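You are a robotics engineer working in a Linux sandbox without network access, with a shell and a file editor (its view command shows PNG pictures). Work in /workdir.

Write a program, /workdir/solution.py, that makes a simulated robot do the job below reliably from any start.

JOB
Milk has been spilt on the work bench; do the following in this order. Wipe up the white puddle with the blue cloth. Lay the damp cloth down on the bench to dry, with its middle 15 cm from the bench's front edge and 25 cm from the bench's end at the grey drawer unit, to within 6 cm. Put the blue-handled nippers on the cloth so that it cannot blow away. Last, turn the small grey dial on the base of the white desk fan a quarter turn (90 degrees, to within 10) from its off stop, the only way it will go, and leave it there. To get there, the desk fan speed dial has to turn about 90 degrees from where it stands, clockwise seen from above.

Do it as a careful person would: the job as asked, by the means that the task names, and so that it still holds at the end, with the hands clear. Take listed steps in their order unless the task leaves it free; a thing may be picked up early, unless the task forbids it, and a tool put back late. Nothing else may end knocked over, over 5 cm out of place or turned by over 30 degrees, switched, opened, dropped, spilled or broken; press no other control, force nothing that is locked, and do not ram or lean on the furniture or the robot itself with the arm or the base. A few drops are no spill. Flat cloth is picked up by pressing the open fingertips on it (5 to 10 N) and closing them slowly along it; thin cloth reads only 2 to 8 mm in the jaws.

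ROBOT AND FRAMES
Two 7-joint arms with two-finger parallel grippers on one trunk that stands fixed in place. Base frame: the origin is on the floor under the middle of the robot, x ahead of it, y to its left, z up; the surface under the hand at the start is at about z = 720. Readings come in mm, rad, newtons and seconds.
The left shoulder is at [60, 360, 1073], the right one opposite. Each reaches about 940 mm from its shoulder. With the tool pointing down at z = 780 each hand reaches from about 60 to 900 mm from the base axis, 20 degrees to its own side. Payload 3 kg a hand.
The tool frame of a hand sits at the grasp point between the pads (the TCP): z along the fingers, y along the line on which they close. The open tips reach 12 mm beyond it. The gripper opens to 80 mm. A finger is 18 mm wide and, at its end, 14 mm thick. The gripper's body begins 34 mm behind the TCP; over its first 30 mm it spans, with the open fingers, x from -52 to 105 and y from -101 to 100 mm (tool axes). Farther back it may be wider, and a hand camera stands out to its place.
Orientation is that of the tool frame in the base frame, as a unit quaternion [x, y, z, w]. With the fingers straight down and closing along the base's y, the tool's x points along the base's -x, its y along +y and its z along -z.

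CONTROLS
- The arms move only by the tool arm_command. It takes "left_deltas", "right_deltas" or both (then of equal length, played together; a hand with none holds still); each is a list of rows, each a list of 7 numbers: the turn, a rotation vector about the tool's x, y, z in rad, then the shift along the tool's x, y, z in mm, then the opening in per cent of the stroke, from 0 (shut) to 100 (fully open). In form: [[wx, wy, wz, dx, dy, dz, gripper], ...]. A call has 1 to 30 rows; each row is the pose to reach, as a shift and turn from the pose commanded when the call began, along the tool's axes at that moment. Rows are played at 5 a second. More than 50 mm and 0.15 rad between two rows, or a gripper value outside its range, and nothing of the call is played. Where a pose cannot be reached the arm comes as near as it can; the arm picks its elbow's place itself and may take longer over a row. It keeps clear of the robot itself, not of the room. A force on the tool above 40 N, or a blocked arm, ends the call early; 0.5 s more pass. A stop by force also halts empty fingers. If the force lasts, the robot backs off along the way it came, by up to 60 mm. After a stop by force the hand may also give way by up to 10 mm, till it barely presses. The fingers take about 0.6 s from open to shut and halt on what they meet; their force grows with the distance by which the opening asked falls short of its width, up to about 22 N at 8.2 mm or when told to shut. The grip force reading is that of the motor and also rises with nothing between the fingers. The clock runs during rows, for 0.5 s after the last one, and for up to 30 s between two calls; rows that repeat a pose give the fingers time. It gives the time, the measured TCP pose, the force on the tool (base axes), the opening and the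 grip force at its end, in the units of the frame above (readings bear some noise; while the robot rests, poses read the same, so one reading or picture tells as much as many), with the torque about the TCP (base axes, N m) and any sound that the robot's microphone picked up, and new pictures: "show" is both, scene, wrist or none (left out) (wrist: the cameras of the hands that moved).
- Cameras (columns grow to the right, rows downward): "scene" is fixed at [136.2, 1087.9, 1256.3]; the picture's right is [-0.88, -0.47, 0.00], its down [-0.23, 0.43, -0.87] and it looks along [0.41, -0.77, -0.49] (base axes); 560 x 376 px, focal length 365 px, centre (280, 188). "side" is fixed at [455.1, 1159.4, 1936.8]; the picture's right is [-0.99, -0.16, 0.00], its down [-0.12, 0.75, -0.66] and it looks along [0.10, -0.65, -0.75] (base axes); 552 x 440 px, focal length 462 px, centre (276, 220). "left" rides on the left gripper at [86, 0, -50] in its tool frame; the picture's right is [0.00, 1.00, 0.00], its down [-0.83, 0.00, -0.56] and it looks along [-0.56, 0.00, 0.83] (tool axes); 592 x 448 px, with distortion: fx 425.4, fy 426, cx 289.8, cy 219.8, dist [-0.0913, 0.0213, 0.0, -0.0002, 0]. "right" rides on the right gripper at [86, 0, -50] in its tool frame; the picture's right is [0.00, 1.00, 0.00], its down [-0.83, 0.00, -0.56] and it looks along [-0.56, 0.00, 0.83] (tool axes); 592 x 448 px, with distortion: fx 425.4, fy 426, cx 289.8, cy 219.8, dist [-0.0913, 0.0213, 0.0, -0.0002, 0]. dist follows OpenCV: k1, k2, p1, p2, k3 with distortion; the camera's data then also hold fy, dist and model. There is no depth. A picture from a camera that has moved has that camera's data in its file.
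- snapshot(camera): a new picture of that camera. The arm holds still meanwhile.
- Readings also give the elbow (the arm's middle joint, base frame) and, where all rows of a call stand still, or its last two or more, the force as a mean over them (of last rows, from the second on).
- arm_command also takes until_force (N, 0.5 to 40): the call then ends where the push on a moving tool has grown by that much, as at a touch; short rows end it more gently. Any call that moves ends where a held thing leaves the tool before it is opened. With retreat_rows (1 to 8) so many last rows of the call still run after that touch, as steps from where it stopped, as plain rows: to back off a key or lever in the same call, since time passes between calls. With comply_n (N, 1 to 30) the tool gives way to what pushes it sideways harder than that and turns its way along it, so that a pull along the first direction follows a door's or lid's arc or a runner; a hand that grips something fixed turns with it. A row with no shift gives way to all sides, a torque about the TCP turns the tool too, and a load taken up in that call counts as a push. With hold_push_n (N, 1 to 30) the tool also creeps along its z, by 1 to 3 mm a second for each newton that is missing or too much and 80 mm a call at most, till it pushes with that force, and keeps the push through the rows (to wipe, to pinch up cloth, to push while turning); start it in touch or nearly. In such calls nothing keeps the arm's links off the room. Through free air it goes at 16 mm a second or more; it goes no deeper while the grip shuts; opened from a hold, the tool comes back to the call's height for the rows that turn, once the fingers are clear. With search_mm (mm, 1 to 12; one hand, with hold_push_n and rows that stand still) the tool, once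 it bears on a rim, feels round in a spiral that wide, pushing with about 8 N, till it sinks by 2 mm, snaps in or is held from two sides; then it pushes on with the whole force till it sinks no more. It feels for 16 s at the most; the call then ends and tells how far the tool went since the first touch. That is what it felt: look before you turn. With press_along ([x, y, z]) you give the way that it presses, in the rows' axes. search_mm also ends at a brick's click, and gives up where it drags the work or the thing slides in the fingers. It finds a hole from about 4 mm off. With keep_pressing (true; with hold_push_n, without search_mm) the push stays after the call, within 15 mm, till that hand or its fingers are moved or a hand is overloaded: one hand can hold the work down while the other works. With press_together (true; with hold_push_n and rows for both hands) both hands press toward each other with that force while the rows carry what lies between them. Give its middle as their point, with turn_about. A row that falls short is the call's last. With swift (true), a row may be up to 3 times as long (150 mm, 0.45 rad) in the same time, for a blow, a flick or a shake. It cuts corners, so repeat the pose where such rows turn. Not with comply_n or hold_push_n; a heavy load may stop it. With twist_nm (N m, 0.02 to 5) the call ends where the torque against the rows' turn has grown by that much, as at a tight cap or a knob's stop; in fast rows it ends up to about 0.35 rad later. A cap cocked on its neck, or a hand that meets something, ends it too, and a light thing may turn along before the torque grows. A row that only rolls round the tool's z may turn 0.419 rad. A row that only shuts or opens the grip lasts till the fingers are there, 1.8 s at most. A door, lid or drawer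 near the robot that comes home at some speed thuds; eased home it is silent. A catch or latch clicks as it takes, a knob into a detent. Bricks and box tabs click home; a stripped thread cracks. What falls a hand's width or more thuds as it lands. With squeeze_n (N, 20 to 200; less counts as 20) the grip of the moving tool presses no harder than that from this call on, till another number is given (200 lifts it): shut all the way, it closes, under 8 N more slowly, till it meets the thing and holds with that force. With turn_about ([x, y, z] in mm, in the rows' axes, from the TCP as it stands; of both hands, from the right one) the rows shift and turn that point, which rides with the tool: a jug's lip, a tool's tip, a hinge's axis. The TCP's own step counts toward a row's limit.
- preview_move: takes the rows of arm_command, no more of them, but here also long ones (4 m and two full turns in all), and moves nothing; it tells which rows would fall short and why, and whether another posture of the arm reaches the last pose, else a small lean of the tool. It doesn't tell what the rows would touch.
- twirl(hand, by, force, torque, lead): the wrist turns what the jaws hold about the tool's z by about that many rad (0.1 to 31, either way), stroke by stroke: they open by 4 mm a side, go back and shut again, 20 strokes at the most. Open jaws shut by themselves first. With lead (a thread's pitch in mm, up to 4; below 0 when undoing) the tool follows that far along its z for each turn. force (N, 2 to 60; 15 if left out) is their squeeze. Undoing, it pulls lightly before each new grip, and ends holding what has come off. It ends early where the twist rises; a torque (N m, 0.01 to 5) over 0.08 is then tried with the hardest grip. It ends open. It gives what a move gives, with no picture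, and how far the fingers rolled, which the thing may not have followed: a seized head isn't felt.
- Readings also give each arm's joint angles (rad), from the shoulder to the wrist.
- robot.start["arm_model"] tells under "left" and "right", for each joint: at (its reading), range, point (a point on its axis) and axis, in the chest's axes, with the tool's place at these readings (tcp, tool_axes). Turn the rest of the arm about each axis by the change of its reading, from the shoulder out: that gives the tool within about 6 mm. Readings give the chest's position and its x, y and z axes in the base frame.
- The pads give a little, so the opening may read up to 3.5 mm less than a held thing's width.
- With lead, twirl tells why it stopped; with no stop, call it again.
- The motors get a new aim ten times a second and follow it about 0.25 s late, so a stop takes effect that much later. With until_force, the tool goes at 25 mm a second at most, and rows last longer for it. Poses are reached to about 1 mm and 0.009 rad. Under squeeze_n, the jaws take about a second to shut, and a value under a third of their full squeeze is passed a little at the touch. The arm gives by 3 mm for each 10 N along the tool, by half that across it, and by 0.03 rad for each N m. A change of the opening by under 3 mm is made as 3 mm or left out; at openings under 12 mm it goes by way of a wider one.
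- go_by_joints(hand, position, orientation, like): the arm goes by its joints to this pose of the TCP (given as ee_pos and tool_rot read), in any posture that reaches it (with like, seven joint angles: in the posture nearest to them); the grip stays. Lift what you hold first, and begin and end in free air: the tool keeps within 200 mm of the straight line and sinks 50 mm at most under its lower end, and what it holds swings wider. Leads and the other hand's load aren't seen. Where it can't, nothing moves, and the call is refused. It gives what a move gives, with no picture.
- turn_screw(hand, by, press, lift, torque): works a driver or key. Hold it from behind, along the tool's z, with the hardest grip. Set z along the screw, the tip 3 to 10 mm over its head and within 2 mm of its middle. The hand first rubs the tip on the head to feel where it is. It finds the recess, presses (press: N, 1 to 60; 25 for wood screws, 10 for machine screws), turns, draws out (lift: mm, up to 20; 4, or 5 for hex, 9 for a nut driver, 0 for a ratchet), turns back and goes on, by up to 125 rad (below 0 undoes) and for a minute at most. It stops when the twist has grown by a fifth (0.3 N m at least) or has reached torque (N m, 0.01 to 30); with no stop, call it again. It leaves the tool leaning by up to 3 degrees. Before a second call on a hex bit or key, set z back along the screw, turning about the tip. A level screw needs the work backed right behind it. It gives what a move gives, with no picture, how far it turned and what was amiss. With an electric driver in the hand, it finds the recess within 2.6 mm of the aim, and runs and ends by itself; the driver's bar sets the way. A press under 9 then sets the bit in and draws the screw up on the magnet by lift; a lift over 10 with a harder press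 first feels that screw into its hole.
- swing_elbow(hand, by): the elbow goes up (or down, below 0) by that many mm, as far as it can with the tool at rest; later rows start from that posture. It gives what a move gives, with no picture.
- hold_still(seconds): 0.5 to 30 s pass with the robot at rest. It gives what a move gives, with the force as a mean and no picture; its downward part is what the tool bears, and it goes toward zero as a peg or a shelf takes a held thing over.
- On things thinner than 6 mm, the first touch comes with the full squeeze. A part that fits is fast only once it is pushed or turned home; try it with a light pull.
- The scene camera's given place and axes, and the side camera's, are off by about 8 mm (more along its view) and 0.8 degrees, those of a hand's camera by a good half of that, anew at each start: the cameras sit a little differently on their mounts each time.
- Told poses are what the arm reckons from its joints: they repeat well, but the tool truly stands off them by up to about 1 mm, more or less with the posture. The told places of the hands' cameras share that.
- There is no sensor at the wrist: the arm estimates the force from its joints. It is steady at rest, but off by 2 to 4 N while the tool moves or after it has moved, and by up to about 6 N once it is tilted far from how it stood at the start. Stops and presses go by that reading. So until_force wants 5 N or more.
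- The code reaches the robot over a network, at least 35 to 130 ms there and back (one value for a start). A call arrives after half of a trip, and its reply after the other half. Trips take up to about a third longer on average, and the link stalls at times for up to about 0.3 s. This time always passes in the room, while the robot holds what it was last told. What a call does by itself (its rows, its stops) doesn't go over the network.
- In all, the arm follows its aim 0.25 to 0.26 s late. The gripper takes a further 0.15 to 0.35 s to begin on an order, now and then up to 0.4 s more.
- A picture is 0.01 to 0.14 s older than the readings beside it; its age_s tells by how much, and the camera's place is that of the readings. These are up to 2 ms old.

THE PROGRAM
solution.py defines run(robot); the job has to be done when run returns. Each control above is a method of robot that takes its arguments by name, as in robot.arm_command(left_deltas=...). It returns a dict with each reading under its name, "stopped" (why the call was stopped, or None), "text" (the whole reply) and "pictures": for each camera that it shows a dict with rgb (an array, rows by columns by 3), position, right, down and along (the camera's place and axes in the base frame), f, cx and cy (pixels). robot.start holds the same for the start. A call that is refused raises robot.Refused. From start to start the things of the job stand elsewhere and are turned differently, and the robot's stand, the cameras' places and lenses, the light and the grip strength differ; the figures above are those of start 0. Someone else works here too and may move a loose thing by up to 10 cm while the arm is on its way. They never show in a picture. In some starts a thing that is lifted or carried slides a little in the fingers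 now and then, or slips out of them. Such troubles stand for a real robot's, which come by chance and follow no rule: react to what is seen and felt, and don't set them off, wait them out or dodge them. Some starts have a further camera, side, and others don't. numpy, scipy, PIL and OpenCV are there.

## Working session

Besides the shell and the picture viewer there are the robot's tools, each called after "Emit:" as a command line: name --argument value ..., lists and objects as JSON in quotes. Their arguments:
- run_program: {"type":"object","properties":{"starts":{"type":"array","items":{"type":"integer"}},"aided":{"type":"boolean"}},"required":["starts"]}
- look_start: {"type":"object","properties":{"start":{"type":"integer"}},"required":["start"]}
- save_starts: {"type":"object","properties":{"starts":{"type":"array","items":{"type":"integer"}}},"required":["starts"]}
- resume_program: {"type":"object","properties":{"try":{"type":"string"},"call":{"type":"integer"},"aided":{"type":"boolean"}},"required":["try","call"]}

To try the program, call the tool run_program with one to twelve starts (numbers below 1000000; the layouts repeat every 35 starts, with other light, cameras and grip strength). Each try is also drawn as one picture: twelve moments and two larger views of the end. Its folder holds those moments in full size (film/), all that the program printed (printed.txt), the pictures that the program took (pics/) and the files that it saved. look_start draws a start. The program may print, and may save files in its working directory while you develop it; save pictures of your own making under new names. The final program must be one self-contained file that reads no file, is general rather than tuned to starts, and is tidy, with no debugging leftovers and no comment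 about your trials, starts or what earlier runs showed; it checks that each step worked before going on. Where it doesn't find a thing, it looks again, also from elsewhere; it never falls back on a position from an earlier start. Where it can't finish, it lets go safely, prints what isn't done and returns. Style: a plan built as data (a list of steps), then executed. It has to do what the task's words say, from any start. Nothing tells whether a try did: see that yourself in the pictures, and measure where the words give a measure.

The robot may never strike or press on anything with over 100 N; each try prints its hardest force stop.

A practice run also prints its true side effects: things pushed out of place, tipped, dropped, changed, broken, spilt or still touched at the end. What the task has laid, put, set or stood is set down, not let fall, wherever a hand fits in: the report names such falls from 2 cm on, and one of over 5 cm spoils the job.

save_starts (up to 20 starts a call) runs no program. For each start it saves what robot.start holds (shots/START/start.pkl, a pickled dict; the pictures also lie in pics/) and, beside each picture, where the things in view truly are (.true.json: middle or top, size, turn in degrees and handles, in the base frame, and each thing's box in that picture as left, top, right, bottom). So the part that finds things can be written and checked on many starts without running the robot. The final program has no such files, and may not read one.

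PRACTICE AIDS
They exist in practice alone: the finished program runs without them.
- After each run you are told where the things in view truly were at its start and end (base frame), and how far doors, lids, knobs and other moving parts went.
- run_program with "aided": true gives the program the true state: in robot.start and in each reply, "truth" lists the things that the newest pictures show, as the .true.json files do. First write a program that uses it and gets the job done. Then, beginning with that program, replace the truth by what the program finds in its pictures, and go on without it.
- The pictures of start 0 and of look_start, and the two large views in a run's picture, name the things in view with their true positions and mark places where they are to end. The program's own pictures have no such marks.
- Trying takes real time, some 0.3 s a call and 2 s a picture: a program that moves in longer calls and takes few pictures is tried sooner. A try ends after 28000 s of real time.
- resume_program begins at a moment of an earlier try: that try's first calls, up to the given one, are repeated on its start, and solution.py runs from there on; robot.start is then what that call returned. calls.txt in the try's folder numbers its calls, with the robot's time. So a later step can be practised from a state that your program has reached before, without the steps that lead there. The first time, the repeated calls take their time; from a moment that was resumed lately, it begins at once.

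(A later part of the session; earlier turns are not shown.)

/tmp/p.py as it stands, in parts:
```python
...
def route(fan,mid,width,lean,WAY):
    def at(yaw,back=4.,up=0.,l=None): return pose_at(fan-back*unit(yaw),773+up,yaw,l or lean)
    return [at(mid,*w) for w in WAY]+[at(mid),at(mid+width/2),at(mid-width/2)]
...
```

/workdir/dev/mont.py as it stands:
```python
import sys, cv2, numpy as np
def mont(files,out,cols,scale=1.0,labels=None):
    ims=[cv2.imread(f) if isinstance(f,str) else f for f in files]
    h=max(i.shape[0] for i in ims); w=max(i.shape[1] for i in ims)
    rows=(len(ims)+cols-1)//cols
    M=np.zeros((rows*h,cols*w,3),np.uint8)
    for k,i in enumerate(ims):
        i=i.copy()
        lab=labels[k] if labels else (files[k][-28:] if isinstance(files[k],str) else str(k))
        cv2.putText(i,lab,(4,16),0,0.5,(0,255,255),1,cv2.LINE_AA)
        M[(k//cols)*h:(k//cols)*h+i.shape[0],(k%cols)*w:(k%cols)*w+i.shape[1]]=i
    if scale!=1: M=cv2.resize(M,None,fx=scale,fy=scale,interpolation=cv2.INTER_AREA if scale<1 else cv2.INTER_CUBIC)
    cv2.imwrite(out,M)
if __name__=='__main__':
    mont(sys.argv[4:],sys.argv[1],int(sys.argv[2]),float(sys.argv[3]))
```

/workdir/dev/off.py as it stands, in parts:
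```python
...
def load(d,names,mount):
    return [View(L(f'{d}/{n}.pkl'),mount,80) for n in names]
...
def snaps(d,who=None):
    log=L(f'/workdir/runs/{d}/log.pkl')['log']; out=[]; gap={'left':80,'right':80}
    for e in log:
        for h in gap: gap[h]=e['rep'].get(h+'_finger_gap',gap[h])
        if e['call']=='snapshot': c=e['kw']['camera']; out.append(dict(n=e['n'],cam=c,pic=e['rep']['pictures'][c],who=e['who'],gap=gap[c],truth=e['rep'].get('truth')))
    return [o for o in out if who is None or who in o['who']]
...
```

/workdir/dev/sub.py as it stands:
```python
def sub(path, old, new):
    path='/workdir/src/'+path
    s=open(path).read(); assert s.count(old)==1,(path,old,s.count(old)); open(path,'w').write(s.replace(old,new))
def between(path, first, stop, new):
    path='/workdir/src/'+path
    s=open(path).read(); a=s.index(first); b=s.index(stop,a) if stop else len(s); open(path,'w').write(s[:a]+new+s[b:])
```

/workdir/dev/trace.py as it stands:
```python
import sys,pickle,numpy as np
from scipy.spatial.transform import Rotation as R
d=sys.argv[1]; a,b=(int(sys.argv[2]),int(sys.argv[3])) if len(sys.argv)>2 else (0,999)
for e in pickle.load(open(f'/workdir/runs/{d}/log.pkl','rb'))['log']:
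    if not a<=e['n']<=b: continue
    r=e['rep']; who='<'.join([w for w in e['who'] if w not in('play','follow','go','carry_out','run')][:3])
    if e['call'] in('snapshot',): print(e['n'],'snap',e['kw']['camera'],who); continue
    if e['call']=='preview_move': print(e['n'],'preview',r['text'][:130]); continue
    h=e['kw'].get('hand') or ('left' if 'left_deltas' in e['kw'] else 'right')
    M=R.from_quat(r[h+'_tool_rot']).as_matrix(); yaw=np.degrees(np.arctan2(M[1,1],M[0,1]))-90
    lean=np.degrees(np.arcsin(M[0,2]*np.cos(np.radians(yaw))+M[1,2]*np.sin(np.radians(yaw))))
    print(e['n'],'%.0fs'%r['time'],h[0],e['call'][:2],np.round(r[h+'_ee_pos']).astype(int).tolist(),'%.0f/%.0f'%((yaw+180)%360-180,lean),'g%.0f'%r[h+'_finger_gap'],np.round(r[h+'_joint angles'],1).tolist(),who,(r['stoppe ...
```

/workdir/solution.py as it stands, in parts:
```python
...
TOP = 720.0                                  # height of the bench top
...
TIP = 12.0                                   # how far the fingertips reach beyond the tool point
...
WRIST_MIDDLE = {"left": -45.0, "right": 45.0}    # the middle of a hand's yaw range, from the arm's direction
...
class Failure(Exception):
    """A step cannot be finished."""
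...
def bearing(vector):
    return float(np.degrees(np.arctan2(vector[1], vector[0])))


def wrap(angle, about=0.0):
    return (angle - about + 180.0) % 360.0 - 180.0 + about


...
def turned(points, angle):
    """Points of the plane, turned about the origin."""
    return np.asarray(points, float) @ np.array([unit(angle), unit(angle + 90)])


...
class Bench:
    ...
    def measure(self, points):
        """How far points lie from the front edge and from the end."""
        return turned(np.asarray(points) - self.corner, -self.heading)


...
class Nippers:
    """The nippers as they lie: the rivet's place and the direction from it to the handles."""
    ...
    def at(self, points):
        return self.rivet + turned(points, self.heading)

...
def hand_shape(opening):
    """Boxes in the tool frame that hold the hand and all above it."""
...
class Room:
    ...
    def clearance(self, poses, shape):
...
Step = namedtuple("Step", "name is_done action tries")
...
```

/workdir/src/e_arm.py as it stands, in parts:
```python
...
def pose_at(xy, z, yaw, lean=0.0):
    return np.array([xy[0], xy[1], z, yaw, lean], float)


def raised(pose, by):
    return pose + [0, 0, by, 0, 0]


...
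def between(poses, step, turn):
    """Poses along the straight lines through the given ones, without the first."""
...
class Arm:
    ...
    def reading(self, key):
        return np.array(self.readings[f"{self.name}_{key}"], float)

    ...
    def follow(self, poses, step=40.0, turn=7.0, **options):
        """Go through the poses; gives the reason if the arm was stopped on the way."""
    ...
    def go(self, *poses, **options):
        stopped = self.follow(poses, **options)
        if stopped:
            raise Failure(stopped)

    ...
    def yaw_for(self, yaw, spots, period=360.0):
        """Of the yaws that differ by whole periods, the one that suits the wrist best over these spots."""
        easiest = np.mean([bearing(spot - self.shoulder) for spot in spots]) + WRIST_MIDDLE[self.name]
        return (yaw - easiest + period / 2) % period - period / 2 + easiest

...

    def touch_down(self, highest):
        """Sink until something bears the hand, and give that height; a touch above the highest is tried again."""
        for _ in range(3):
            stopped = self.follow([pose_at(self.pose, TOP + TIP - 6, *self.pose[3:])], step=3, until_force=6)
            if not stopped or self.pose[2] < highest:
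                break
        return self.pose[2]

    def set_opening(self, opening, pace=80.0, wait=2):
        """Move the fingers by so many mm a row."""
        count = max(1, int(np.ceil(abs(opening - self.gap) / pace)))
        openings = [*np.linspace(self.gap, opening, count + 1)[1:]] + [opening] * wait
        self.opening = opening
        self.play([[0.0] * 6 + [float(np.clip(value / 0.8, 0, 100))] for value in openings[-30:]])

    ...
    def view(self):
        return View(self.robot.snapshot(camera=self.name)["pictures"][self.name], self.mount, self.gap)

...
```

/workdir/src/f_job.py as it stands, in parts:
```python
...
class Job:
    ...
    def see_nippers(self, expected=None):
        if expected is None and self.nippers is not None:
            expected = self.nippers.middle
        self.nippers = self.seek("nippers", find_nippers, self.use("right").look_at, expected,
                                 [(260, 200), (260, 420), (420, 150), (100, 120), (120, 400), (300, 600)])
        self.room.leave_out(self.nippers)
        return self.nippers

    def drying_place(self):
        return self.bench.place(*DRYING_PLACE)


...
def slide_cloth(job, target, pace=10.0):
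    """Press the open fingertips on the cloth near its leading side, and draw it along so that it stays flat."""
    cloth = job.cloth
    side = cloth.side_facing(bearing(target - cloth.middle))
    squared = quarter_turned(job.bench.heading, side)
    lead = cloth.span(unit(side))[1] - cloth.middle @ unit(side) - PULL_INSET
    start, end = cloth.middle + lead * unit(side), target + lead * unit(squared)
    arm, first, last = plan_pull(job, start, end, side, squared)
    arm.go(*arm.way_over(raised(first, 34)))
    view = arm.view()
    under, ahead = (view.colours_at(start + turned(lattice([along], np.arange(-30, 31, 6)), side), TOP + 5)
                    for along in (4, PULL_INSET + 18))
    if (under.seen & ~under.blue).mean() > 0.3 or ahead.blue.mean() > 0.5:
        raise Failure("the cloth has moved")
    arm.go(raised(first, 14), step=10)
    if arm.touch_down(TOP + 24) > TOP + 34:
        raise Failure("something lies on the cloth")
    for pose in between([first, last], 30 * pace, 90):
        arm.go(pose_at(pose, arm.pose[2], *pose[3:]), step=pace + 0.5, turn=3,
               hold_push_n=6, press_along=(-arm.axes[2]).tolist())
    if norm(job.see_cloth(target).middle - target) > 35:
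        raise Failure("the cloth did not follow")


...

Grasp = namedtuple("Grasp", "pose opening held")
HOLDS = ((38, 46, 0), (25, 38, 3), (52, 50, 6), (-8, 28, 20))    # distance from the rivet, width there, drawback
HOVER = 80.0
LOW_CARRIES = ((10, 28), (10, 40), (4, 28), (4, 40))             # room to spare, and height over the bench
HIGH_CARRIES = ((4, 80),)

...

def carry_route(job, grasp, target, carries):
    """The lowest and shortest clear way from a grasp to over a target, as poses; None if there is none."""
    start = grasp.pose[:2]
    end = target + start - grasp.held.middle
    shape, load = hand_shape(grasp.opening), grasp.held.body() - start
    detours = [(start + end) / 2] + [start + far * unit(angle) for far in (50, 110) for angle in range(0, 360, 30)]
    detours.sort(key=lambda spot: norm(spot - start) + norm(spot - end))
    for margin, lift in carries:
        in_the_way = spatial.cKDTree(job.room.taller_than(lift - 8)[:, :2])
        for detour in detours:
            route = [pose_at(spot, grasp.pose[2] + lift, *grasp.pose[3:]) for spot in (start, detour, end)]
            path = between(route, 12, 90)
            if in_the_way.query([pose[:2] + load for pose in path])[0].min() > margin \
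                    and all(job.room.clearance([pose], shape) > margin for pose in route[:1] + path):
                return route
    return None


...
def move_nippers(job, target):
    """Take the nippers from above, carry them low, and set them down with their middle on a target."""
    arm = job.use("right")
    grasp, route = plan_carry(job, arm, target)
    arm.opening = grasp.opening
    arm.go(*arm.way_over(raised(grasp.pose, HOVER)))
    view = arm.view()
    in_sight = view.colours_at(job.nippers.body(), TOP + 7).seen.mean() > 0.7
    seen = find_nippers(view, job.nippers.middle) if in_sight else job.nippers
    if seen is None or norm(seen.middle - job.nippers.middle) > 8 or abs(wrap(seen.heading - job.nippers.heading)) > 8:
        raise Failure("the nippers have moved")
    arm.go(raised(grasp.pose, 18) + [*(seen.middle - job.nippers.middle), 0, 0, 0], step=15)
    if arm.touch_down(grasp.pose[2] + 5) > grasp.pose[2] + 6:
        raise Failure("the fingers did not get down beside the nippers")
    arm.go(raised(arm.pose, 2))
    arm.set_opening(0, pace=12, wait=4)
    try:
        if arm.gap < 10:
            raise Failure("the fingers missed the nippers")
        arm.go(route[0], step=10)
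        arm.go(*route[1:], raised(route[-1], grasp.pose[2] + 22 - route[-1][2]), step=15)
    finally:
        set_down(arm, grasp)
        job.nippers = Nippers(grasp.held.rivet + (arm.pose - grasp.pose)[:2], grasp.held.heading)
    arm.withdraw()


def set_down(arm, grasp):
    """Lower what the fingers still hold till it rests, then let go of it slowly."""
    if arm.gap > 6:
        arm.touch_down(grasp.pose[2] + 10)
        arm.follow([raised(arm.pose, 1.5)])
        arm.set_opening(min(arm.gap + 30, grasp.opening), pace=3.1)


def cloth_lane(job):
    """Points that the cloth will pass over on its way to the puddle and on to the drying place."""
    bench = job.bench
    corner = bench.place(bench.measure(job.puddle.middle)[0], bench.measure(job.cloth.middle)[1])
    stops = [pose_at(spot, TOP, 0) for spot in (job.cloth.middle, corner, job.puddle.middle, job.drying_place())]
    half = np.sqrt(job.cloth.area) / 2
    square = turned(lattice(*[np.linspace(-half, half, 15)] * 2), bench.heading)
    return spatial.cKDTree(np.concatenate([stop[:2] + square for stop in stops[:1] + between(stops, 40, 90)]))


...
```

View /tmp/a.png

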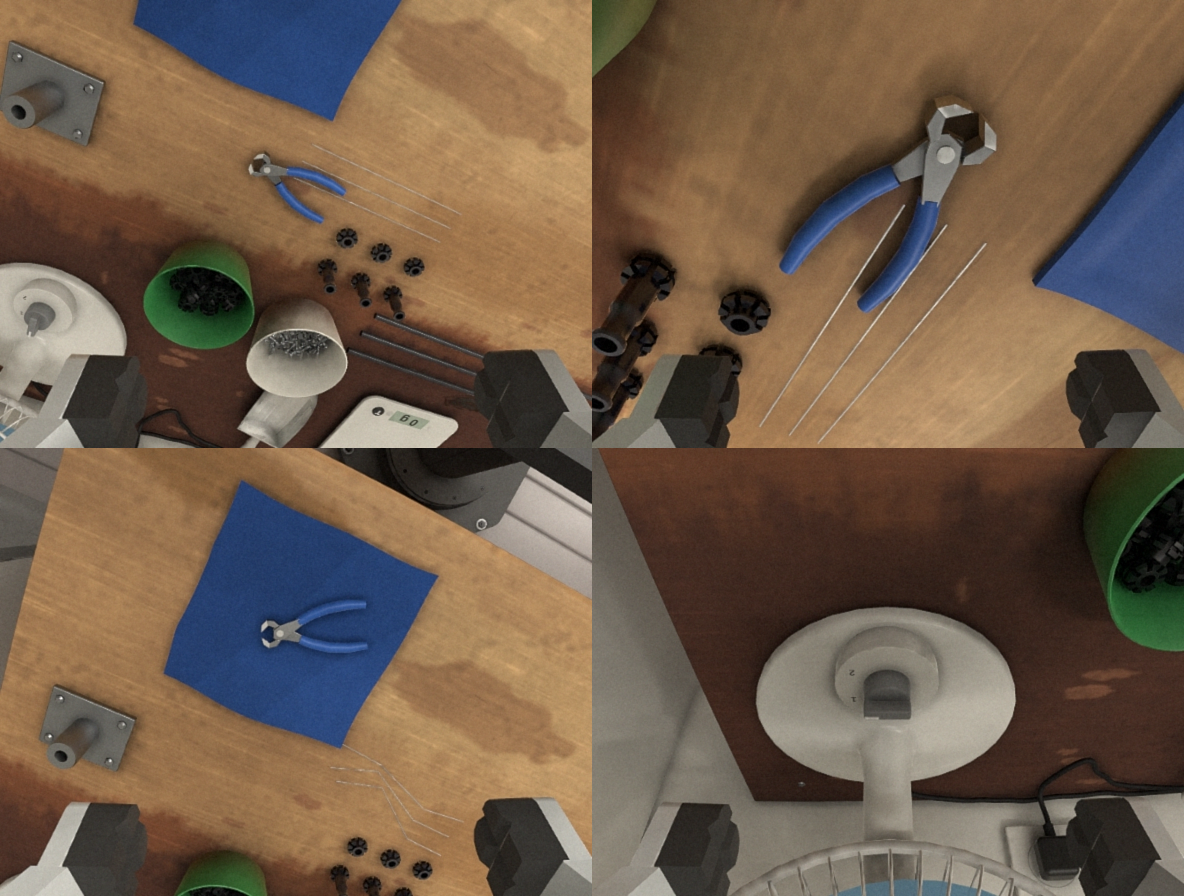

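```bash
cd /workdir && python3 - <<'E'
import pickle,glob,numpy as np
for d in sorted(glob.glob('runs/01[789]_*')):
    log=pickle.load(open(d+'/log.pkl','rb'))['log']
    for e in log:
        if 'touch_down' in e['who']:
            r=e['rep']; h='left' if 'left_deltas' in e['kw'] else 'right'
            w=[x for x in e['who'] if x not in('play','follow','touch_down')][0]
            if w!='slide_cloth' or '40' in (r['stopped'] or ''):
                print(d[5:],e['n'],w,len(e['kw'][h+'_deltas']),'z%.1f'%r[h+'_ee_pos'][2],np.round(r[h+'_force'],1),(r['stopped'] or '')[:110])
E
cat dev/spy.py; cat /tmp/q.py
```

```text
017_start113 22 move_nippers 9 z732.2 [1.2 0.3 2.3] stopped in row 9 (right hand): the force on the tool changed by as much as was asked; the commanded pose now l
017_start113 27 set_down 12 z733.7 [ 1.6  0.8 -0.1] stopped in row 12 (right hand): the force on the tool changed by as much as was asked; the commanded pose now 
017_start113 105 move_nippers 9 z732.0 [ 2.9 -0.3 -0.2] stopped in row 9 (right hand): the force on the tool changed by as much as was asked; the commanded pose now l
017_start113 110 set_down 14 z737.7 [ 0.  -1.6  2.7] stopped in row 12 (right hand): the force on the tool changed by as much as was asked; the commanded pose now 
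017_start123 30 move_nippers 9 z732.2 [-1.3 -0.9 -1. ] stopped in row 9 (right hand): the force on the tool changed by as much as was asked; the commanded pose now l
017_start123 35 set_down 12 z734.4 [-1.4 -1.   1.6] stopped in row 11 (right hand): the force on the tool changed by as much as was asked; the commanded pose now 
017_start123 110 move_nippers 9 z732.1 [-1.1 -0.3  1.1] stopped in row 9 (right hand): the force on the tool changed by as much as was asked; the commanded pose now l
017_start123 115 set_down 12 z738.6 [-1.2 -0.8  2.2] stopped in row 10 (right hand): the force on the tool changed by as much as was asked; the commanded pose now 
017_start130 22 move_nippers 9 z732.3 [-0.5 -1.1  0.2] stopped in row 9 (right hand): the force on the tool changed by as much as was asked; the commanded pose now l
017_start130 27 set_down 12 z734.8 [-1.4 -0.6 -0.5] stopped in row 11 (right hand): the force on the tool changed by as much as was asked; the commanded pose now 
017_start130 104 move_nippers 9 z732.6 [ 0.7 -0.7  0.2] stopped in row 9 (right hand): the force on the tool changed by as much as was asked; the commanded pose now l
017_start130 109 set_down 14 z738.0 [ 0.2 -1.1  1.1] stopped in row 12 (right hand): the force on the tool changed by as much as was asked; the commanded pose now 
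017_start133 23 move_nippers 9 z732.3 [0.4 1.1 0.2] stopped in row 9 (right hand): the force on the tool changed by as much as was asked; the commanded pose now l
017_start133 28 set_down 13 z734.2 [ 0.9  0.9 -1.1] stopped in row 12 (right hand): the force on the tool changed by as much as was asked; the commanded pose now 
017_start133 106 move_nippers 9 z732.1 [ 1.   0.  -0.5] stopped in row 9 (right hand): the force on the tool changed by as much as was asked; the commanded pose now l
017_start133 111 set_down 12 z738.3 [2.2 2.  3.7] stopped in row 10 (right hand): the force on the tool changed by as much as was asked; the commanded pose now 
018_start114 88 move_nippers 9 z732.5 [-0.9 -2.1 -0.6] stopped in row 9 (right hand): the force on the tool changed by as much as was asked; the commanded pose now l
018_start114 93 set_down 30 z737.3 [-2.9 -0.5  1.6] stopped in row 29 (right hand): the force on the tool changed by as much as was asked; the commanded pose now 
018_start119 95 move_nippers 9 z732.6 [ 0.9 -0.5  2.2] stopped in row 9 (right hand): the force on the tool changed by as much as was asked; the commanded pose now l
018_start119 100 set_down 18 z738.8 [ 1.2 -0.5  2.4] stopped in row 16 (right hand): the force on the tool changed by as much as was asked; the commanded pose now 
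018_start120 90 move_nippers 9 z731.8 [-1.5  0.   0.9] stopped in row 9 (right hand): the force on the tool changed by as much as was asked; the commanded pose now l
018_start120 95 set_down 30 z737.8 [-1.9  1.   3.1] stopped in row 28 (right hand): the force on the tool changed by as much as was asked; the commanded pose now 
018_start136 90 move_nippers 9 z732.2 [ 0.9 -1.6  4. ] stopped in row 9 (right hand): the force on the tool changed by as much as was asked; the commanded pose now l
018_start136 95 set_down 29 z738.4 [ 1.  -0.1  4.1] stopped in row 27 (right hand): the force on the tool changed by as much as was asked; the commanded pose now 
018_start137 92 move_nippers 9 z732.3 [-0.9  1.5  0.9] stopped in row 9 (right hand): the force on the tool changed by as much as was asked; the commanded pose now l
018_start137 97 set_down 12 z738.6 [-0.5  0.1  0.3] stopped in row 10 (right hand): the force on the tool changed by as much as was asked; the commanded pose now 
018_start138 88 move_nippers 9 z733.8 [ 1.  -1.4  1.3] stopped in row 9 (right hand): the force on the tool changed by as much as was asked; the commanded pose now l
018_start138 93 set_down 12 z739.1 [0.8 1.4 2.5] stopped in row 10 (right hand): the force on the tool changed by as much as was asked; the commanded pose now 
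019_start106 88 move_nippers 9 z732.8 [ 0.  -0.4 -0.8] stopped in row 9 (right hand): the force on the tool changed by as much as was asked; the commanded pose now l
019_start106 93 set_down 11 z737.8 [0.2 0.8 1.5] stopped in row 9 (right hand): the force on the tool changed by as much as was asked; the commanded pose now l
019_start109 24 move_nippers 9 z733.2 [-2.   0.6  1.5] stopped in row 9 (right hand): the force on the tool changed by as much as was asked; the commanded pose now l
019_start109 29 set_down 11 z735.8 [-1.7 -0.3  4.1] stopped in row 9 (right hand): the force on the tool changed by as much as was asked; the commanded pose now l
019_start109 104 move_nippers 9 z732.3 [-1.1  0.2  3.7] stopped in row 9 (right hand): the force on the tool changed by as much as was asked; the commanded pose now l
019_start109 109 set_down 10 z739.2 [-2.  -0.5  5. ] stopped in row 8 (right hand): the force on the tool changed by as much as was asked; the commanded pose now l
019_start112 24 move_nippers 9 z733.1 [ 1.3 -0.7 -1.8] stopped in row 9 (right hand): the force on the tool changed by as much as was asked; the commanded pose now l
019_start112 29 set_down 10 z734.8 [ 1.7 -1.1 -0.9] stopped in row 9 (right hand): the force on the tool changed by as much as was asked; the commanded pose now l
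019_start112 104 move_nippers 9 z732.4 [ 0.8  0.2 -1. ] stopped in row 9 (right hand): the force on the tool passed its limit at 40 N (the readings are from after the
019_start112 109 set_down 11 z738.3 [ 0.1 -0.2  2. ] stopped in row 9 (right hand): the force on the tool changed by as much as was asked; the commanded pose now l
019_start121 88 move_nippers 9 z733.2 [ 2.4 -0.3  0.7] stopped in row 9 (right hand): the force on the tool changed by as much as was asked; the commanded pose now l
019_start121 93 set_down 10 z738.9 [3.4 0.5 2.6] stopped in row 8 (right hand): the force on the tool changed by as much as was asked; the commanded pose now l
019_start127 24 move_nippers 9 z732.7 [ 0.9 -1.8  2.2] stopped in row 9 (right hand): the force on the tool changed by as much as was asked; the commanded pose now l
019_start127 29 set_down 11 z734.7 [ 0.8 -0.6  0.4] stopped in row 10 (right hand): the force on the tool changed by as much as was asked; the commanded pose now 
019_start127 104 move_nippers 9 z732.3 [1.3 0.1 1. ] stopped in row 9 (right hand): the force on the tool changed by as much as was asked; the commanded pose now l
019_start127 109 set_down 11 z738.5 [ 1.5 -0.9  2.2] stopped in row 9 (right hand): the force on the tool changed by as much as was asked; the commanded pose now l
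019_start129 24 move_nippers 9 z732.6 [-0.3 -0.9 -0.4] stopped in row 9 (right hand): the force on the tool changed by as much as was asked; the commanded pose now l
019_start129 29 set_down 10 z734.5 [-0.3 -0.8 -0.5] stopped in row 9 (right hand): the force on the tool changed by as much as was asked; the commanded pose now l
019_start129 104 move_nippers 9 z732.7 [-0.9 -2.2  0.4] stopped in row 9 (right hand): the force on the tool changed by as much as was asked; the commanded pose now l
019_start129 109 set_down 11 z738.8 [-0.3 -1.5  1.1] stopped in row 9 (right hand): the force on the tool changed by as much as was asked; the commanded pose now l
019_start134 24 move_nippers 9 z732.4 [ 1.4 -0.9  2.3] stopped in row 9 (right hand): the force on the tool passed its limit at 40 N (the readings are from after the
019_start134 29 set_down 10 z734.4 [ 0.5 -0.2  0.7] stopped in row 10 (right hand): the force on the tool changed by as much as was asked; the commanded pose now 
019_start134 104 move_nippers 9 z732.4 [ 0.5 -0.7  1.2] stopped in row 9 (right hand): the force on the tool changed by as much as was asked; the commanded pose now l
019_start134 109 set_down 11 z739.6 [ 0.7 -0.3  2.6] stopped in row 8 (right hand): the force on the tool changed by as much as was asked; the commanded pose now l
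019_start135 22 move_nippers 9 z732.3 [ 0.7  0.1 -0.9] stopped in row 9 (right hand): the force on the tool changed by as much as was asked; the commanded pose now l
019_start135 27 set_down 10 z733.2 [-0.5  1.   0.8] stopped in row 9 (right hand): the force on the tool changed by as much as was asked; the commanded pose now l
019_start135 105 move_nippers 10 z732.0 [-0.4  0.5  4.7] stopped in row 10 (right hand): the force on the tool changed by as much as was asked; the commanded pose now 
019_start135 110 set_down 10 z738.4 [0.8 2.1 3. ] stopped in row 8 (right hand): the force on the tool changed by as much as was asked; the commanded pose now l


# ======== dev hooks (not part of the final program)
import pickle as _pk, sys as _sys
class _Spy:
    def __init__(s, robot):
        s._r = robot; s.start = robot.start; s.Refused = robot.Refused; s.log = []; s.n = 0
    def __getattr__(s, name):
        f = getattr(s._r, name)
        def call(**kw):
            fr = _sys._getframe(1); names = []
            while fr and len(names) < 7:
                names.append(fr.f_code.co_name); fr = fr.f_back
            rep = f(**kw); s.n += 1
            s.log.append(dict(n=s.n, call=name, kw=kw, who=names, rep=dict(rep)))
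            t = rep.get('text', '')
            for l in t.split('\n'):
                if any(w in l for w in ('leant', 'thud', 'out of reach', 'left the', 'slip', 'blocked')): print('  !', s.n, names[:5], l[:140])
            return rep
        return call
_run = run
def run(robot):
    spy = _Spy(robot)
    try: _run(spy)
    finally: _pk.dump(dict(log=spy.log, start=dict(robot.start)), open('log.pkl', 'wb'))
exec(open('/workdir/dev/off.py').read())
import types,time
for d in sys.argv[1:]:
    m,b,V=surveyed(d); S=snaps(d); fan=find_fan(V[1:],b.place(450,250))
    job=types.SimpleNamespace(bench=b,fan=fan,room=Room(find_clutter(*V[-2:],b),b,fan))
    job.nippers=next(n for n in (find_nippers(View(o['pic'],m,80)) for o in S if 'see_nippers' in o['who']) if n and n.whole); job.room.leave_out(job.nippers)
    arm=Arm.__new__(Arm); arm.name='right'; arm.shoulder=SHOULDER['right']; arm.reaches=lambda p:True; arm.way_over=lambda p:[pose_at((450,-300),1060,*p[3:]),pose_at(p,TRAVEL,*p[3:]),p]
    t=time.time(); g,r=plan_carry(job,arm,b.place(150,250))
    print(d,g.pose.round(),'along %.0f'%((g.pose[:2]-g.held.rivet)@unit(g.held.heading)),'skew %.0f'%wrap(g.held.heading-job.nippers.heading),'room %.0f'%job.room.clearance([g.pose],hand_shape(g.opening)),'lift',r[0][2]-g.pose[2],r[1][:2].round(),'%.1fs'%(time.time()-t))
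```

```bash
cd /workdir && cp -r src /tmp/src_019 && cat > /tmp/e.py <<'E'
exec(open('/workdir/dev/sub.py').read())
sub('e_arm.py','''    def touch_down(self, highest):
        """Sink until something bears the hand, and give that height; a touch above the highest is tried again."""
        for _ in range(3):
            stopped = self.follow([pose_at(self.pose, TOP + TIP - 6, *self.pose[3:])], step=3, until_force=6)
            if not stopped or self.pose[2] < highest:
                break
        return self.pose[2]
''','''    def sink(self, lowest, highest, step=2.0):
        """Go down till something bears the hand, and tell whether it does; a touch too high up is tried again."""
        for _ in range(3):
            stopped = self.follow([pose_at(self.pose, lowest, *self.pose[3:])], step=step, until_force=6)
            if not stopped or self.pose[2] < highest:
                break
        return bool(stopped)
''')
sub('f_job.py','''    if arm.touch_down(TOP + 24) > TOP + 34:
''','''    arm.sink(TOP + TIP - 4, TOP + 24, step=3)
    if arm.pose[2] > TOP + 34:
''')
between('f_job.py','Grasp = namedtuple','def carry_route','''Hold = namedtuple("Hold", "spot slant width skews drawback")
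Grasp = namedtuple("Grasp", "hold pose opening held")

SKEWS = (0, 12, -12, 24, -24, 35, -35)
HOLDS = [                                    # taken by one handle, the nippers keep still while the fingers close
    Hold((52, 20.5), 5, 9, SKEWS[:3], 0),
    Hold((52, -20.5), -5, 9, SKEWS[:3], 0),
    Hold((38, 0), 0, 46, SKEWS, 14),
    Hold((25, 0), 0, 38, SKEWS, 17),
    Hold((52, 0), 0, 50, SKEWS, 20),
    Hold((-8, 0), 0, 28, SKEWS, 34),
]
HOVER = 80.0
LOW_CARRIES = ((10, 28), (10, 40), (4, 28), (4, 40))             # room to spare, and height over the bench
HIGH_CARRIES = ((4, 80),)


def grasps(job, arm, target):
    """The ways to take the nippers from above that leave the hand clear of everything, best first."""
    nippers, ranked = job.nippers, []
    for hold in HOLDS:
        spot = nippers.at(hold.spot)
        for skew, flip, lean in product(hold.skews, (0, 180), (0, -20, 20)):
            heading, slant = nippers.heading + skew, np.radians(abs(skew))
            yaw = arm.yaw_for(heading + hold.slant + flip, [spot, target])
            twist = max(abs(yaw - bearing(place - arm.shoulder) - WRIST_MIDDLE[arm.name]) for place in (spot, target))
            opening = min(80.0, hold.width / np.cos(slant) + 18 * np.tan(slant) + 19)
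            pose = pose_at(spot, TOP + TIP + 2.5 + abs(lean) / 8, yaw, lean)
            room = job.room.clearance([pose], hand_shape(opening))
            if room > 4 and twist < 160 and job.bench.measure(spot).min() > 5:
                cost = hold.drawback + 0.5 * abs(skew) + abs(lean) + twist / 20 - 2 * min(room, 14)
                ranked.append((cost, Grasp(hold, pose, opening, Nippers(spot - turned(hold.spot, heading), heading))))
    return [grasp for _, grasp in sorted(ranked, key=lambda entry: entry[0])]


''')
between('f_job.py','''    arm.go(raised(grasp.pose, 18) + [*''','''        arm.go(route[0], step=10)''','''    yaw = grasp.pose[3] + wrap(seen.heading - job.nippers.heading)
    arm.go(pose_at(seen.at(grasp.hold.spot), grasp.pose[2] + 16, yaw, grasp.pose[4]), step=15)
    if arm.sink(grasp.pose[2], grasp.pose[2] + 5):
        if arm.pose[2] > grasp.pose[2] + 5:
            raise Failure("the fingers did not get down beside the nippers")
        arm.go(raised(arm.pose, 2))
    arm.set_opening(0, pace=grasp.opening / 6, wait=4)
    try:
        if arm.gap < EMPTY:
            raise Failure("the fingers missed the nippers")
''')
between('f_job.py','''    if arm.gap > 6:''','''def cloth_lane''','''    if arm.gap > EMPTY:
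        if arm.sink(grasp.pose[2] - 3, grasp.pose[2] + 10):
            arm.follow([raised(arm.pose, 1.5)])
        arm.set_opening(min(arm.gap + 30, grasp.opening), pace=3.1)


''')
sub('f_job.py','''HOVER = 80.0
''','''HOVER = 80.0
EMPTY = 3.0                                  # the fingers' gap when they hold nothing
''')
E
python3 /tmp/e.py && sed -i "s/'along %.0f'%((g.pose\[:2\]-g.held.rivet)@unit(g.held.heading))/g.hold.spot/" /tmp/q.py && python3 /tmp/q.py $(cd runs; ls -d 01[789]_*)
cat > dev/grasp_test.py <<'E'

def _test(job):
    job.see_nippers()
    arm = job.arms['right']; go = arm.go
    def spy_go(*a, **k):
        go(*a, **k)
        if arm.opening == 0: arm.view(); print('gap', arm.gap, arm.reading('force'))
    arm.go = spy_go
    move_nippers(job, job.drying_place())
    job.see_nippers(); print(job.nippers.middle, job.nippers.heading, job.drying_place())
    job.tested = True
PLAN = [PLAN[0], Step("test", lambda job: hasattr(job, 'tested'), _test, 2)]
E
cat src/[a-z]_*.py dev/grasp_test.py dev/spy.py > solution.py
```

```text
017_start113 [ 363. -163.  734.   12.    0.] (52, 20.5) skew 0 room 25 lift 28.0 [ 365. -196.] 0.1s
017_start123 [ 339. -208.  734.   60.    0.] (52, 20.5) skew 0 room 25 lift 28.0 [ 371. -219.] 0.1s
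017_start130 [ 322. -399.  734.   61.    0.] (52, -20.5) skew 0 room 25 lift 28.0 [ 323. -378.] 0.1s
017_start133 [ 422. -371.  734.   56.    0.] (52, -20.5) skew 0 room 25 lift 28.0 [ 425. -331.] 0.1s
018_start114 [ 623. -233.  734.   84.    0.] (-8, 0) skew 0 room 21 lift 28.0 [ 623. -183.] 0.4s
018_start119 [ 646. -342.  734.  134.    0.] (52, 20.5) skew -12 room 9 lift 28.0 [ 596. -342.] 0.5s
018_start120 [ 664. -282.  737.   68.   20.] (52, 20.5) skew 0 room 13 lift 40.0 [ 503. -228.] 1.4s
018_start136 [ 662. -387.  734.   18.    0.] (-8, 0) skew 0 room 14 lift 40.0 [ 662. -277.] 0.7s
018_start137 [ 702. -386.  734.  106.    0.] (52, -20.5) skew 0 room 18 lift 28.0 [ 647. -291.] 0.4s
018_start138 [ 704. -406.  734.   94.    0.] (52, -20.5) skew 0 room 11 lift 28.0 [ 543. -364.] 0.5s
019_start106 [554. -79. 734.  89.   0.] (52, 20.5) skew 0 room 18 lift 28.0 [ 468. -128.] 0.2s
019_start109 [575. -57. 734.  14.   0.] (52, 20.5) skew 0 room 25 lift 28.0 [495. -92.] 0.2s
019_start112 [544. -25. 734.  77.   0.] (52, 20.5) skew 0 room 25 lift 28.0 [ 477. -100.] 0.1s
019_start121 [ 455. -484.  734.  -90.    0.] (52, 20.5) skew 0 room 25 lift 28.0 [ 412. -377.] 0.2s
019_start127 [537. -38. 734.  78.   0.] (52, 20.5) skew 0 room 25 lift 28.0 [ 474. -107.] 0.2s
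019_start129 [ 477. -121.  734.   90.    0.] (52, -20.5) skew 0 room 25 lift 28.0 [ 428. -172.] 0.1s
019_start134 [442. -54. 734.  26.   0.] (52, 20.5) skew 0 room 25 lift 28.0 [ 390. -116.] 0.1s
019_start135 [ 499. -137.  734.    4.    0.] (52, 20.5) skew 0 room 25 lift 28.0 [ 439. -203.] 0.2s
```

Emit:
run_program --starts '[106,112,119]'

```text
start 106: the program ran to its end; ended at 66 s after 37 calls; force stops 0; side effects: none; picture: runs/020_start106/film.png
truly, at the start (base frame, mm): microfibre cloth middle [553.0, 248.0, 723.0], its own corners [[453.0, 351.0, 725.0], [448.0, 154.0, 723.0], [646.0, 148.0, 723.0], [652.0, 345.0, 724.0]], 100% lying open; bare front of the bench top [375.0, 130.0, 720.0], turned -90.0 degrees; blue end nippers middle [565.0, -101.0, 725.0], turned 91.0 degrees; desk fan speed dial middle [835.0, -300.0, 767.0], turned to 0.0 degrees (shut 0.0, open 120.0); desk fan vanes middle [863.0, -300.0, 985.0], turned to 0.0 degrees (shut 0.0, open 180.0); spare end of the long tie wire middle [527.0, -96.0, 720.0], turned to 0.0 degrees (shut -130.0, open 130.0); handle of the blue end nippers middle [584.0, -100.0, 725.0], turned to 15.0 degrees (shut 0.0, open 15.0); spare end of the long tie wire middle [547.0, -96.0, 720.0], turned to 0.0 degrees (shut -130.0, open 130.0); spare end of the long tie wire middle [567.0, -96.0, 720.0], turned to 0.0 degrees (shut -130.0, open 130.0); spare end of the long tie wire middle [527.0, -79.0, 720.0], turned to 0.0 degrees (shut -130.0, open 130.0); spare end of the long tie wire middle [547.0, -79.0, 720.0], turned to 0.0 degrees (shut -130.0, open 130.0); spare end of the long tie wire middle [567.0, -79.0, 720.0], turned to 0.0 degrees (shut -130.0, open 130.0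); green tub middle [720.0, -140.0, 753.0], turned -90.0 degrees; spare end of the long tie wire middle [527.0, -61.0, 720.0], turned -89.0 degrees; spare end of the long tie wire middle [547.0, -61.0, 720.0], turned -89.0 degrees; spare end of the long tie wire middle [567.0, -61.0, 720.0], turned -89.0 degrees
truly, at the end (base frame, mm): microfibre cloth middle [553.0, 248.0, 723.0], its own corners [[453.0, 351.0, 725.0], [448.0, 154.0, 723.0], [646.0, 148.0, 723.0], [652.0, 345.0, 724.0]], 100% lying open; bare front of the bench top [375.0, 130.0, 720.0], turned -90.0 degrees; blue end nippers middle [394.0, -199.0, 725.0], turned 92.0 degrees; desk fan speed dial middle [835.0, -300.0, 767.0], turned to 0.0 degrees (shut 0.0, open 120.0)
truly, parts that move: desk fan speed dial turns from 0 (shut) to 120 (open) degrees: 0 at the start, 0 to 0 on the way, 0 at the end; desk fan vanes turns from 0 (shut) to 180 (open) degrees: 0 at the start, 0 to 0 on the way, 0 at the end; spare end of the long tie wire turns from -130 (shut) to 130 (open) degrees: 0 at the start, 0 to 0 on the way, 0 at the end; handle of the blue end nippers turns from 0 (shut) to 15 (open) degrees: 15 at the start, 15 to 15 on the way, 15 at the end; spare end of the long tie wire turns from -130 (shut) to 130 (open) degrees: 0 at the start, 0 to 0 on the way, 0 at the end; spare end of the long tie wire turns from -130 (shut) to 130 (open) degrees: 0 at the start, 0 to 0 on the way, 0 at the end; spare end of the long tie wire turns from -130 (shut) to 130 (open) degrees: 0 at the start, 0 to 0 on the way, 0 at the end; spare end of the long tie wire turns from -130 (shut) to 130 (open) degrees: 0 at the start, 0 to 0 on the way, 0 at the end
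gap 8.9 [ 0.1 -0.3 -1.6]
gap 8.9 [ 1.4  0.6 -1.4]
[ 400.75829483 -198.81146677] 84.85628343143509 [ 401.39224943 -199.36749452]
All done.

start 112: the program ran to its end; ended at 63 s after 37 calls; force stops 0; side effects: none; picture: runs/020_start112/film.png
truly, at the start (base frame, mm): microfibre cloth middle [553.0, 298.0, 723.0], its own corners [[453.0, 401.0, 725.0], [448.0, 204.0, 723.0], [646.0, 198.0, 723.0], [652.0, 395.0, 724.0]], 100% lying open; bare front of the bench top [375.0, 180.0, 720.0], turned -90.0 degrees; blue end nippers middle [538.0, -4.0, 726.0], turned -99.0 degrees; desk fan speed dial middle [835.0, -250.0, 767.0], turned to 0.0 degrees (shut 0.0, open 120.0); desk fan vanes middle [863.0, -250.0, 985.0], turned to 0.0 degrees (shut 0.0, open 180.0); single runner middle [650.0, 120.0, 742.0], turned -90.0 degrees; single notch middle [605.0, 120.0, 726.0], turned -90.0 degrees; spare end of the long tie wire middle [545.0, 121.0, 720.0], turned to -0.0 degrees (shut -130.0, open 130.0); spare end of the long tie wire middle [525.0, 121.0, 721.0], turned to -0.0 degrees (shut -130.0, open 130.0); green tub middle [720.0, -90.0, 753.0], turned -90.0 degrees; shaft with a handle middle [688.0, 400.0, 728.0], turned -177.0 degrees; spare end of the long tie wire middle [565.0, 104.0, 720.0], turned to -0.0 degrees (shut -130.0, open 130.0); desk fan middle [905.0, -250.0, 919.0], turned -90.0 degrees; spare end of the long tie wire middle [546.0, 86.0, 721.0], turned 91.0 degrees; spare end of the long tie wire middle [526.0, 86.0, 721.0], turned 91.0 degrees; single runner middle [650.0, 75.0, 742.0], turned -70.0 degrees
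truly, at the end (base frame, mm): microfibre cloth middle [553.0, 298.0, 723.0], its own corners [[453.0, 401.0, 725.0], [448.0, 204.0, 723.0], [646.0, 198.0, 723.0], [652.0, 395.0, 724.0]], 100% lying open; bare front of the bench top [375.0, 180.0, 720.0], turned -90.0 degrees; blue end nippers middle [406.0, -153.0, 725.0], turned -100.0 degrees; desk fan speed dial middle [835.0, -250.0, 767.0], turned to 0.0 degrees (shut 0.0, open 120.0); hand brush middle [610.0, -820.0, 929.0], turned -90.0 degrees
truly, parts that move: desk fan speed dial turns from 0 (shut) to 120 (open) degrees: 0 at the start, 0 to 0 on the way, 0 at the end; desk fan vanes turns from 0 (shut) to 180 (open) degrees: 0 at the start, 0 to 0 on the way, 0 at the end; spare end of the long tie wire turns from -130 (shut) to 130 (open) degrees: -0 at the start, -0 to -0 on the way, -0 at the end; spare end of the long tie wire turns from -130 (shut) to 130 (open) degrees: -0 at the start, -0 to -0 on the way, -0 at the end; spare end of the long tie wire turns from -130 (shut) to 130 (open) degrees: -0 at the start, -0 to -0 on the way, -0 at the end; spare end of the long tie wire turns from -130 (shut) to 130 (open) degrees: 0 at the start, 0 to 0 on the way, 0 at the end; spare end of the long tie wire turns from -130 (shut) to 130 (open) degrees: -0 at the start, -0 to -0 on the way, -0 at the end; spare end of the long tie wire turns from -130 (shut) to 130 (open) degrees: 0 at the start, 0 to 0 on the way, 0 at the end
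gap 9.2 [-0.3  0.2 -4. ]
gap 9.2 [-0.8 -2.6 -2.2]
[ 398.34006656 -149.34146452] -108.13358812049881 [ 397.09702015 -149.12048488]
All done.

start 119: the program ran to its end; ended at 74 s after 37 calls; force stops 0; side effects: none; picture: runs/020_start119/film.png
truly, at the start (base frame, mm): microfibre cloth middle [502.0, 198.0, 723.0], its own corners [[403.0, 302.0, 725.0], [398.0, 105.0, 723.0], [596.0, 98.0, 723.0], [602.0, 295.0, 724.0]], 100% lying open; bare front of the bench top [325.0, 80.0, 720.0], turned -90.0 degrees; blue end nippers middle [669.0, -345.0, 725.0], turned 147.0 degrees; desk fan speed dial middle [785.0, -350.0, 767.0], turned to 0.0 degrees (shut 0.0, open 120.0); desk fan vanes middle [813.0, -350.0, 985.0], turned to 0.0 degrees (shut 0.0, open 180.0); single runner middle [600.0, 20.0, 742.0], turned -90.0 degrees; single notch middle [555.0, 20.0, 726.0], turned -90.0 degrees; single runner middle [600.0, -25.0, 742.0], turned -70.0 degrees; single notch middle [555.0, -25.0, 726.0], turned -75.0 degrees; single runner middle [600.0, -70.0, 742.0], turned -50.0 degrees; white tub middle [700.0, -60.0, 753.0], turned -90.0 degrees; single notch middle [555.0, -70.0, 726.0], turned -60.0 degrees; parts scale tare button middle [784.0, 115.0, 739.0], slid to -0.0 (shut 0.0, open 2.0); handle of the blue end nippers middle [678.0, -327.0, 725.0], turned to 15.0 degrees (shut 0.0, open 15.0); shaft with a handle middle [638.0, 300.0, 728.0], turned -177.0 degrees; umbrella shaft middle [672.0, 300.0, 724.0], turned 0.0 degrees
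truly, at the end (base frame, mm): microfibre cloth middle [502.0, 198.0, 723.0], its own corners [[403.0, 302.0, 725.0], [398.0, 105.0, 723.0], [596.0, 98.0, 723.0], [602.0, 295.0, 724.0]], 100% lying open; bare front of the bench top [325.0, 80.0, 720.0], turned -90.0 degrees; blue end nippers middle [345.0, -254.0, 725.0], turned 137.0 degrees; desk fan speed dial middle [785.0, -350.0, 767.0], turned to 0.0 degrees (shut 0.0, open 120.0); umbrella handle middle [637.0, 591.0, 732.0], turned -177.0 degrees
truly, parts that move: desk fan speed dial turns from 0 (shut) to 120 (open) degrees: 0 at the start, 0 to 0 on the way, 0 at the end; desk fan vanes turns from 0 (shut) to 180 (open) degrees: 0 at the start, 0 to 0 on the way, 0 at the end; parts scale tare button slides from 0 (shut) to 2 (open) mm: -0 at the start, -0 to -0 on the way, -0 at the end; handle of the blue end nippers turns from 0 (shut) to 15 (open) degrees: 15 at the start, 15 to 15 on the way, 15 at the end; spare end of the long tie wire turns from -130 (shut) to 130 (open) degrees: 0 at the start, 0 to 0 on the way, 0 at the end; spare end of the long tie wire turns from -130 (shut) to 130 (open) degrees: 0 at the start, 0 to 0 on the way, 0 at the end; spare end of the long tie wire turns from -130 (shut) to 130 (open) degrees: 0 at the start, 0 to 0 on the way, 0 at the end; spare end of the long tie wire turns from -130 (shut) to 130 (open) degrees: 0 at the start, 0 to 0 on the way, 0 at the end
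gap 9.4 [ 1.2 -1.1  0.9]
gap 9.4 [-0.2 -0.9 -1.7]
[ 349.56509192 -248.52302344] 129.70487969778117 [ 348.74384813 -248.82307713]
All done.
```

```bash
cd /workdir && python3 dev/trace.py 020_start106 22 37; python3 - <<'E'
exec(open('/workdir/dev/off.py').read())
rows=[]
for d in ('020_start106','020_start112','020_start119'):
    S=[o for o in snaps(d) if 'move_nippers' in o['who']]
    rows.append(np.hstack([cv2.resize(o['pic']['rgb'][:,:,::-1],None,fx=.75,fy=.75,interpolation=cv2.INTER_AREA) for o in S[:3]]))
cv2.imwrite('/tmp/a.png',np.vstack(rows))
E
```

```text
22 snap right view<move_nippers<_test
23 40s r ar [553, -81, 750] 88/-0 g28 [0.5, 0.6, -0.0, 2.1, 0.0, 0.4, -1.1] spy_go<move_nippers<_test 
24 42s r ar [552, -81, 734] 88/0 g28 [0.5, 0.7, -0.0, 2.1, 0.0, 0.4, -1.0] sink<move_nippers<_test 
25 46s r ar [552, -81, 735] 88/0 g9 [0.5, 0.7, -0.0, 2.1, 0.0, 0.4, -1.0] set_opening<move_nippers<_test 
26 47s r ar [554, -79, 762] 89/-0 g9 [0.5, 0.6, -0.0, 2.1, 0.0, 0.4, -1.1] spy_go<move_nippers<_test 
27 snap right view<spy_go<move_nippers
28 50s r ar [383, -179, 756] 89/0 g9 [0.5, 0.3, 0.0, 2.8, 0.0, 0.0, -1.1] spy_go<move_nippers<_test 
29 snap right view<spy_go<move_nippers
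30 54s r ar [384, -178, 734] 89/0 g9 [0.5, 0.4, 0.0, 2.7, 0.0, -0.0, -1.1] sink<set_down<move_nippers stopped in row
31 55s r ar [384, -178, 735] 89/-0 g9 [0.5, 0.4, -0.0, 2.7, 0.0, -0.0, -1.0] set_down<move_nippers<_test 
32 58s r ar [384, -178, 735] 89/-0 g28 [0.5, 0.4, -0.0, 2.7, 0.0, -0.0, -1.0] set_opening<set_down<move_nippers 
33 59s r ar [384, -178, 776] 89/-0 g28 [0.5, 0.3, -0.0, 2.8, -0.0, 0.1, -1.0] spy_go<withdraw<move_nippers 
34 60s r ar [386, -179, 980] 89/0 g80 [0.5, -0.4, 0.0, 2.7, 0.0, 0.8, -1.1] spy_go<withdraw<move_nippers 
35 63s r ar [377, -210, 1050] 25/-15 g80 [0.3, -0.4, 0.2, 2.5, 0.1, 1.3, -0.1] spy_go<view_from<look_at 
36 snap right view<view_from<look_at
37 66s r ar [359, -531, 1070] 0/0 g80 [-0.2, -0.7, -0.3, 2.7, -0.2, 1.1, -0.3] spy_go<rest 
```

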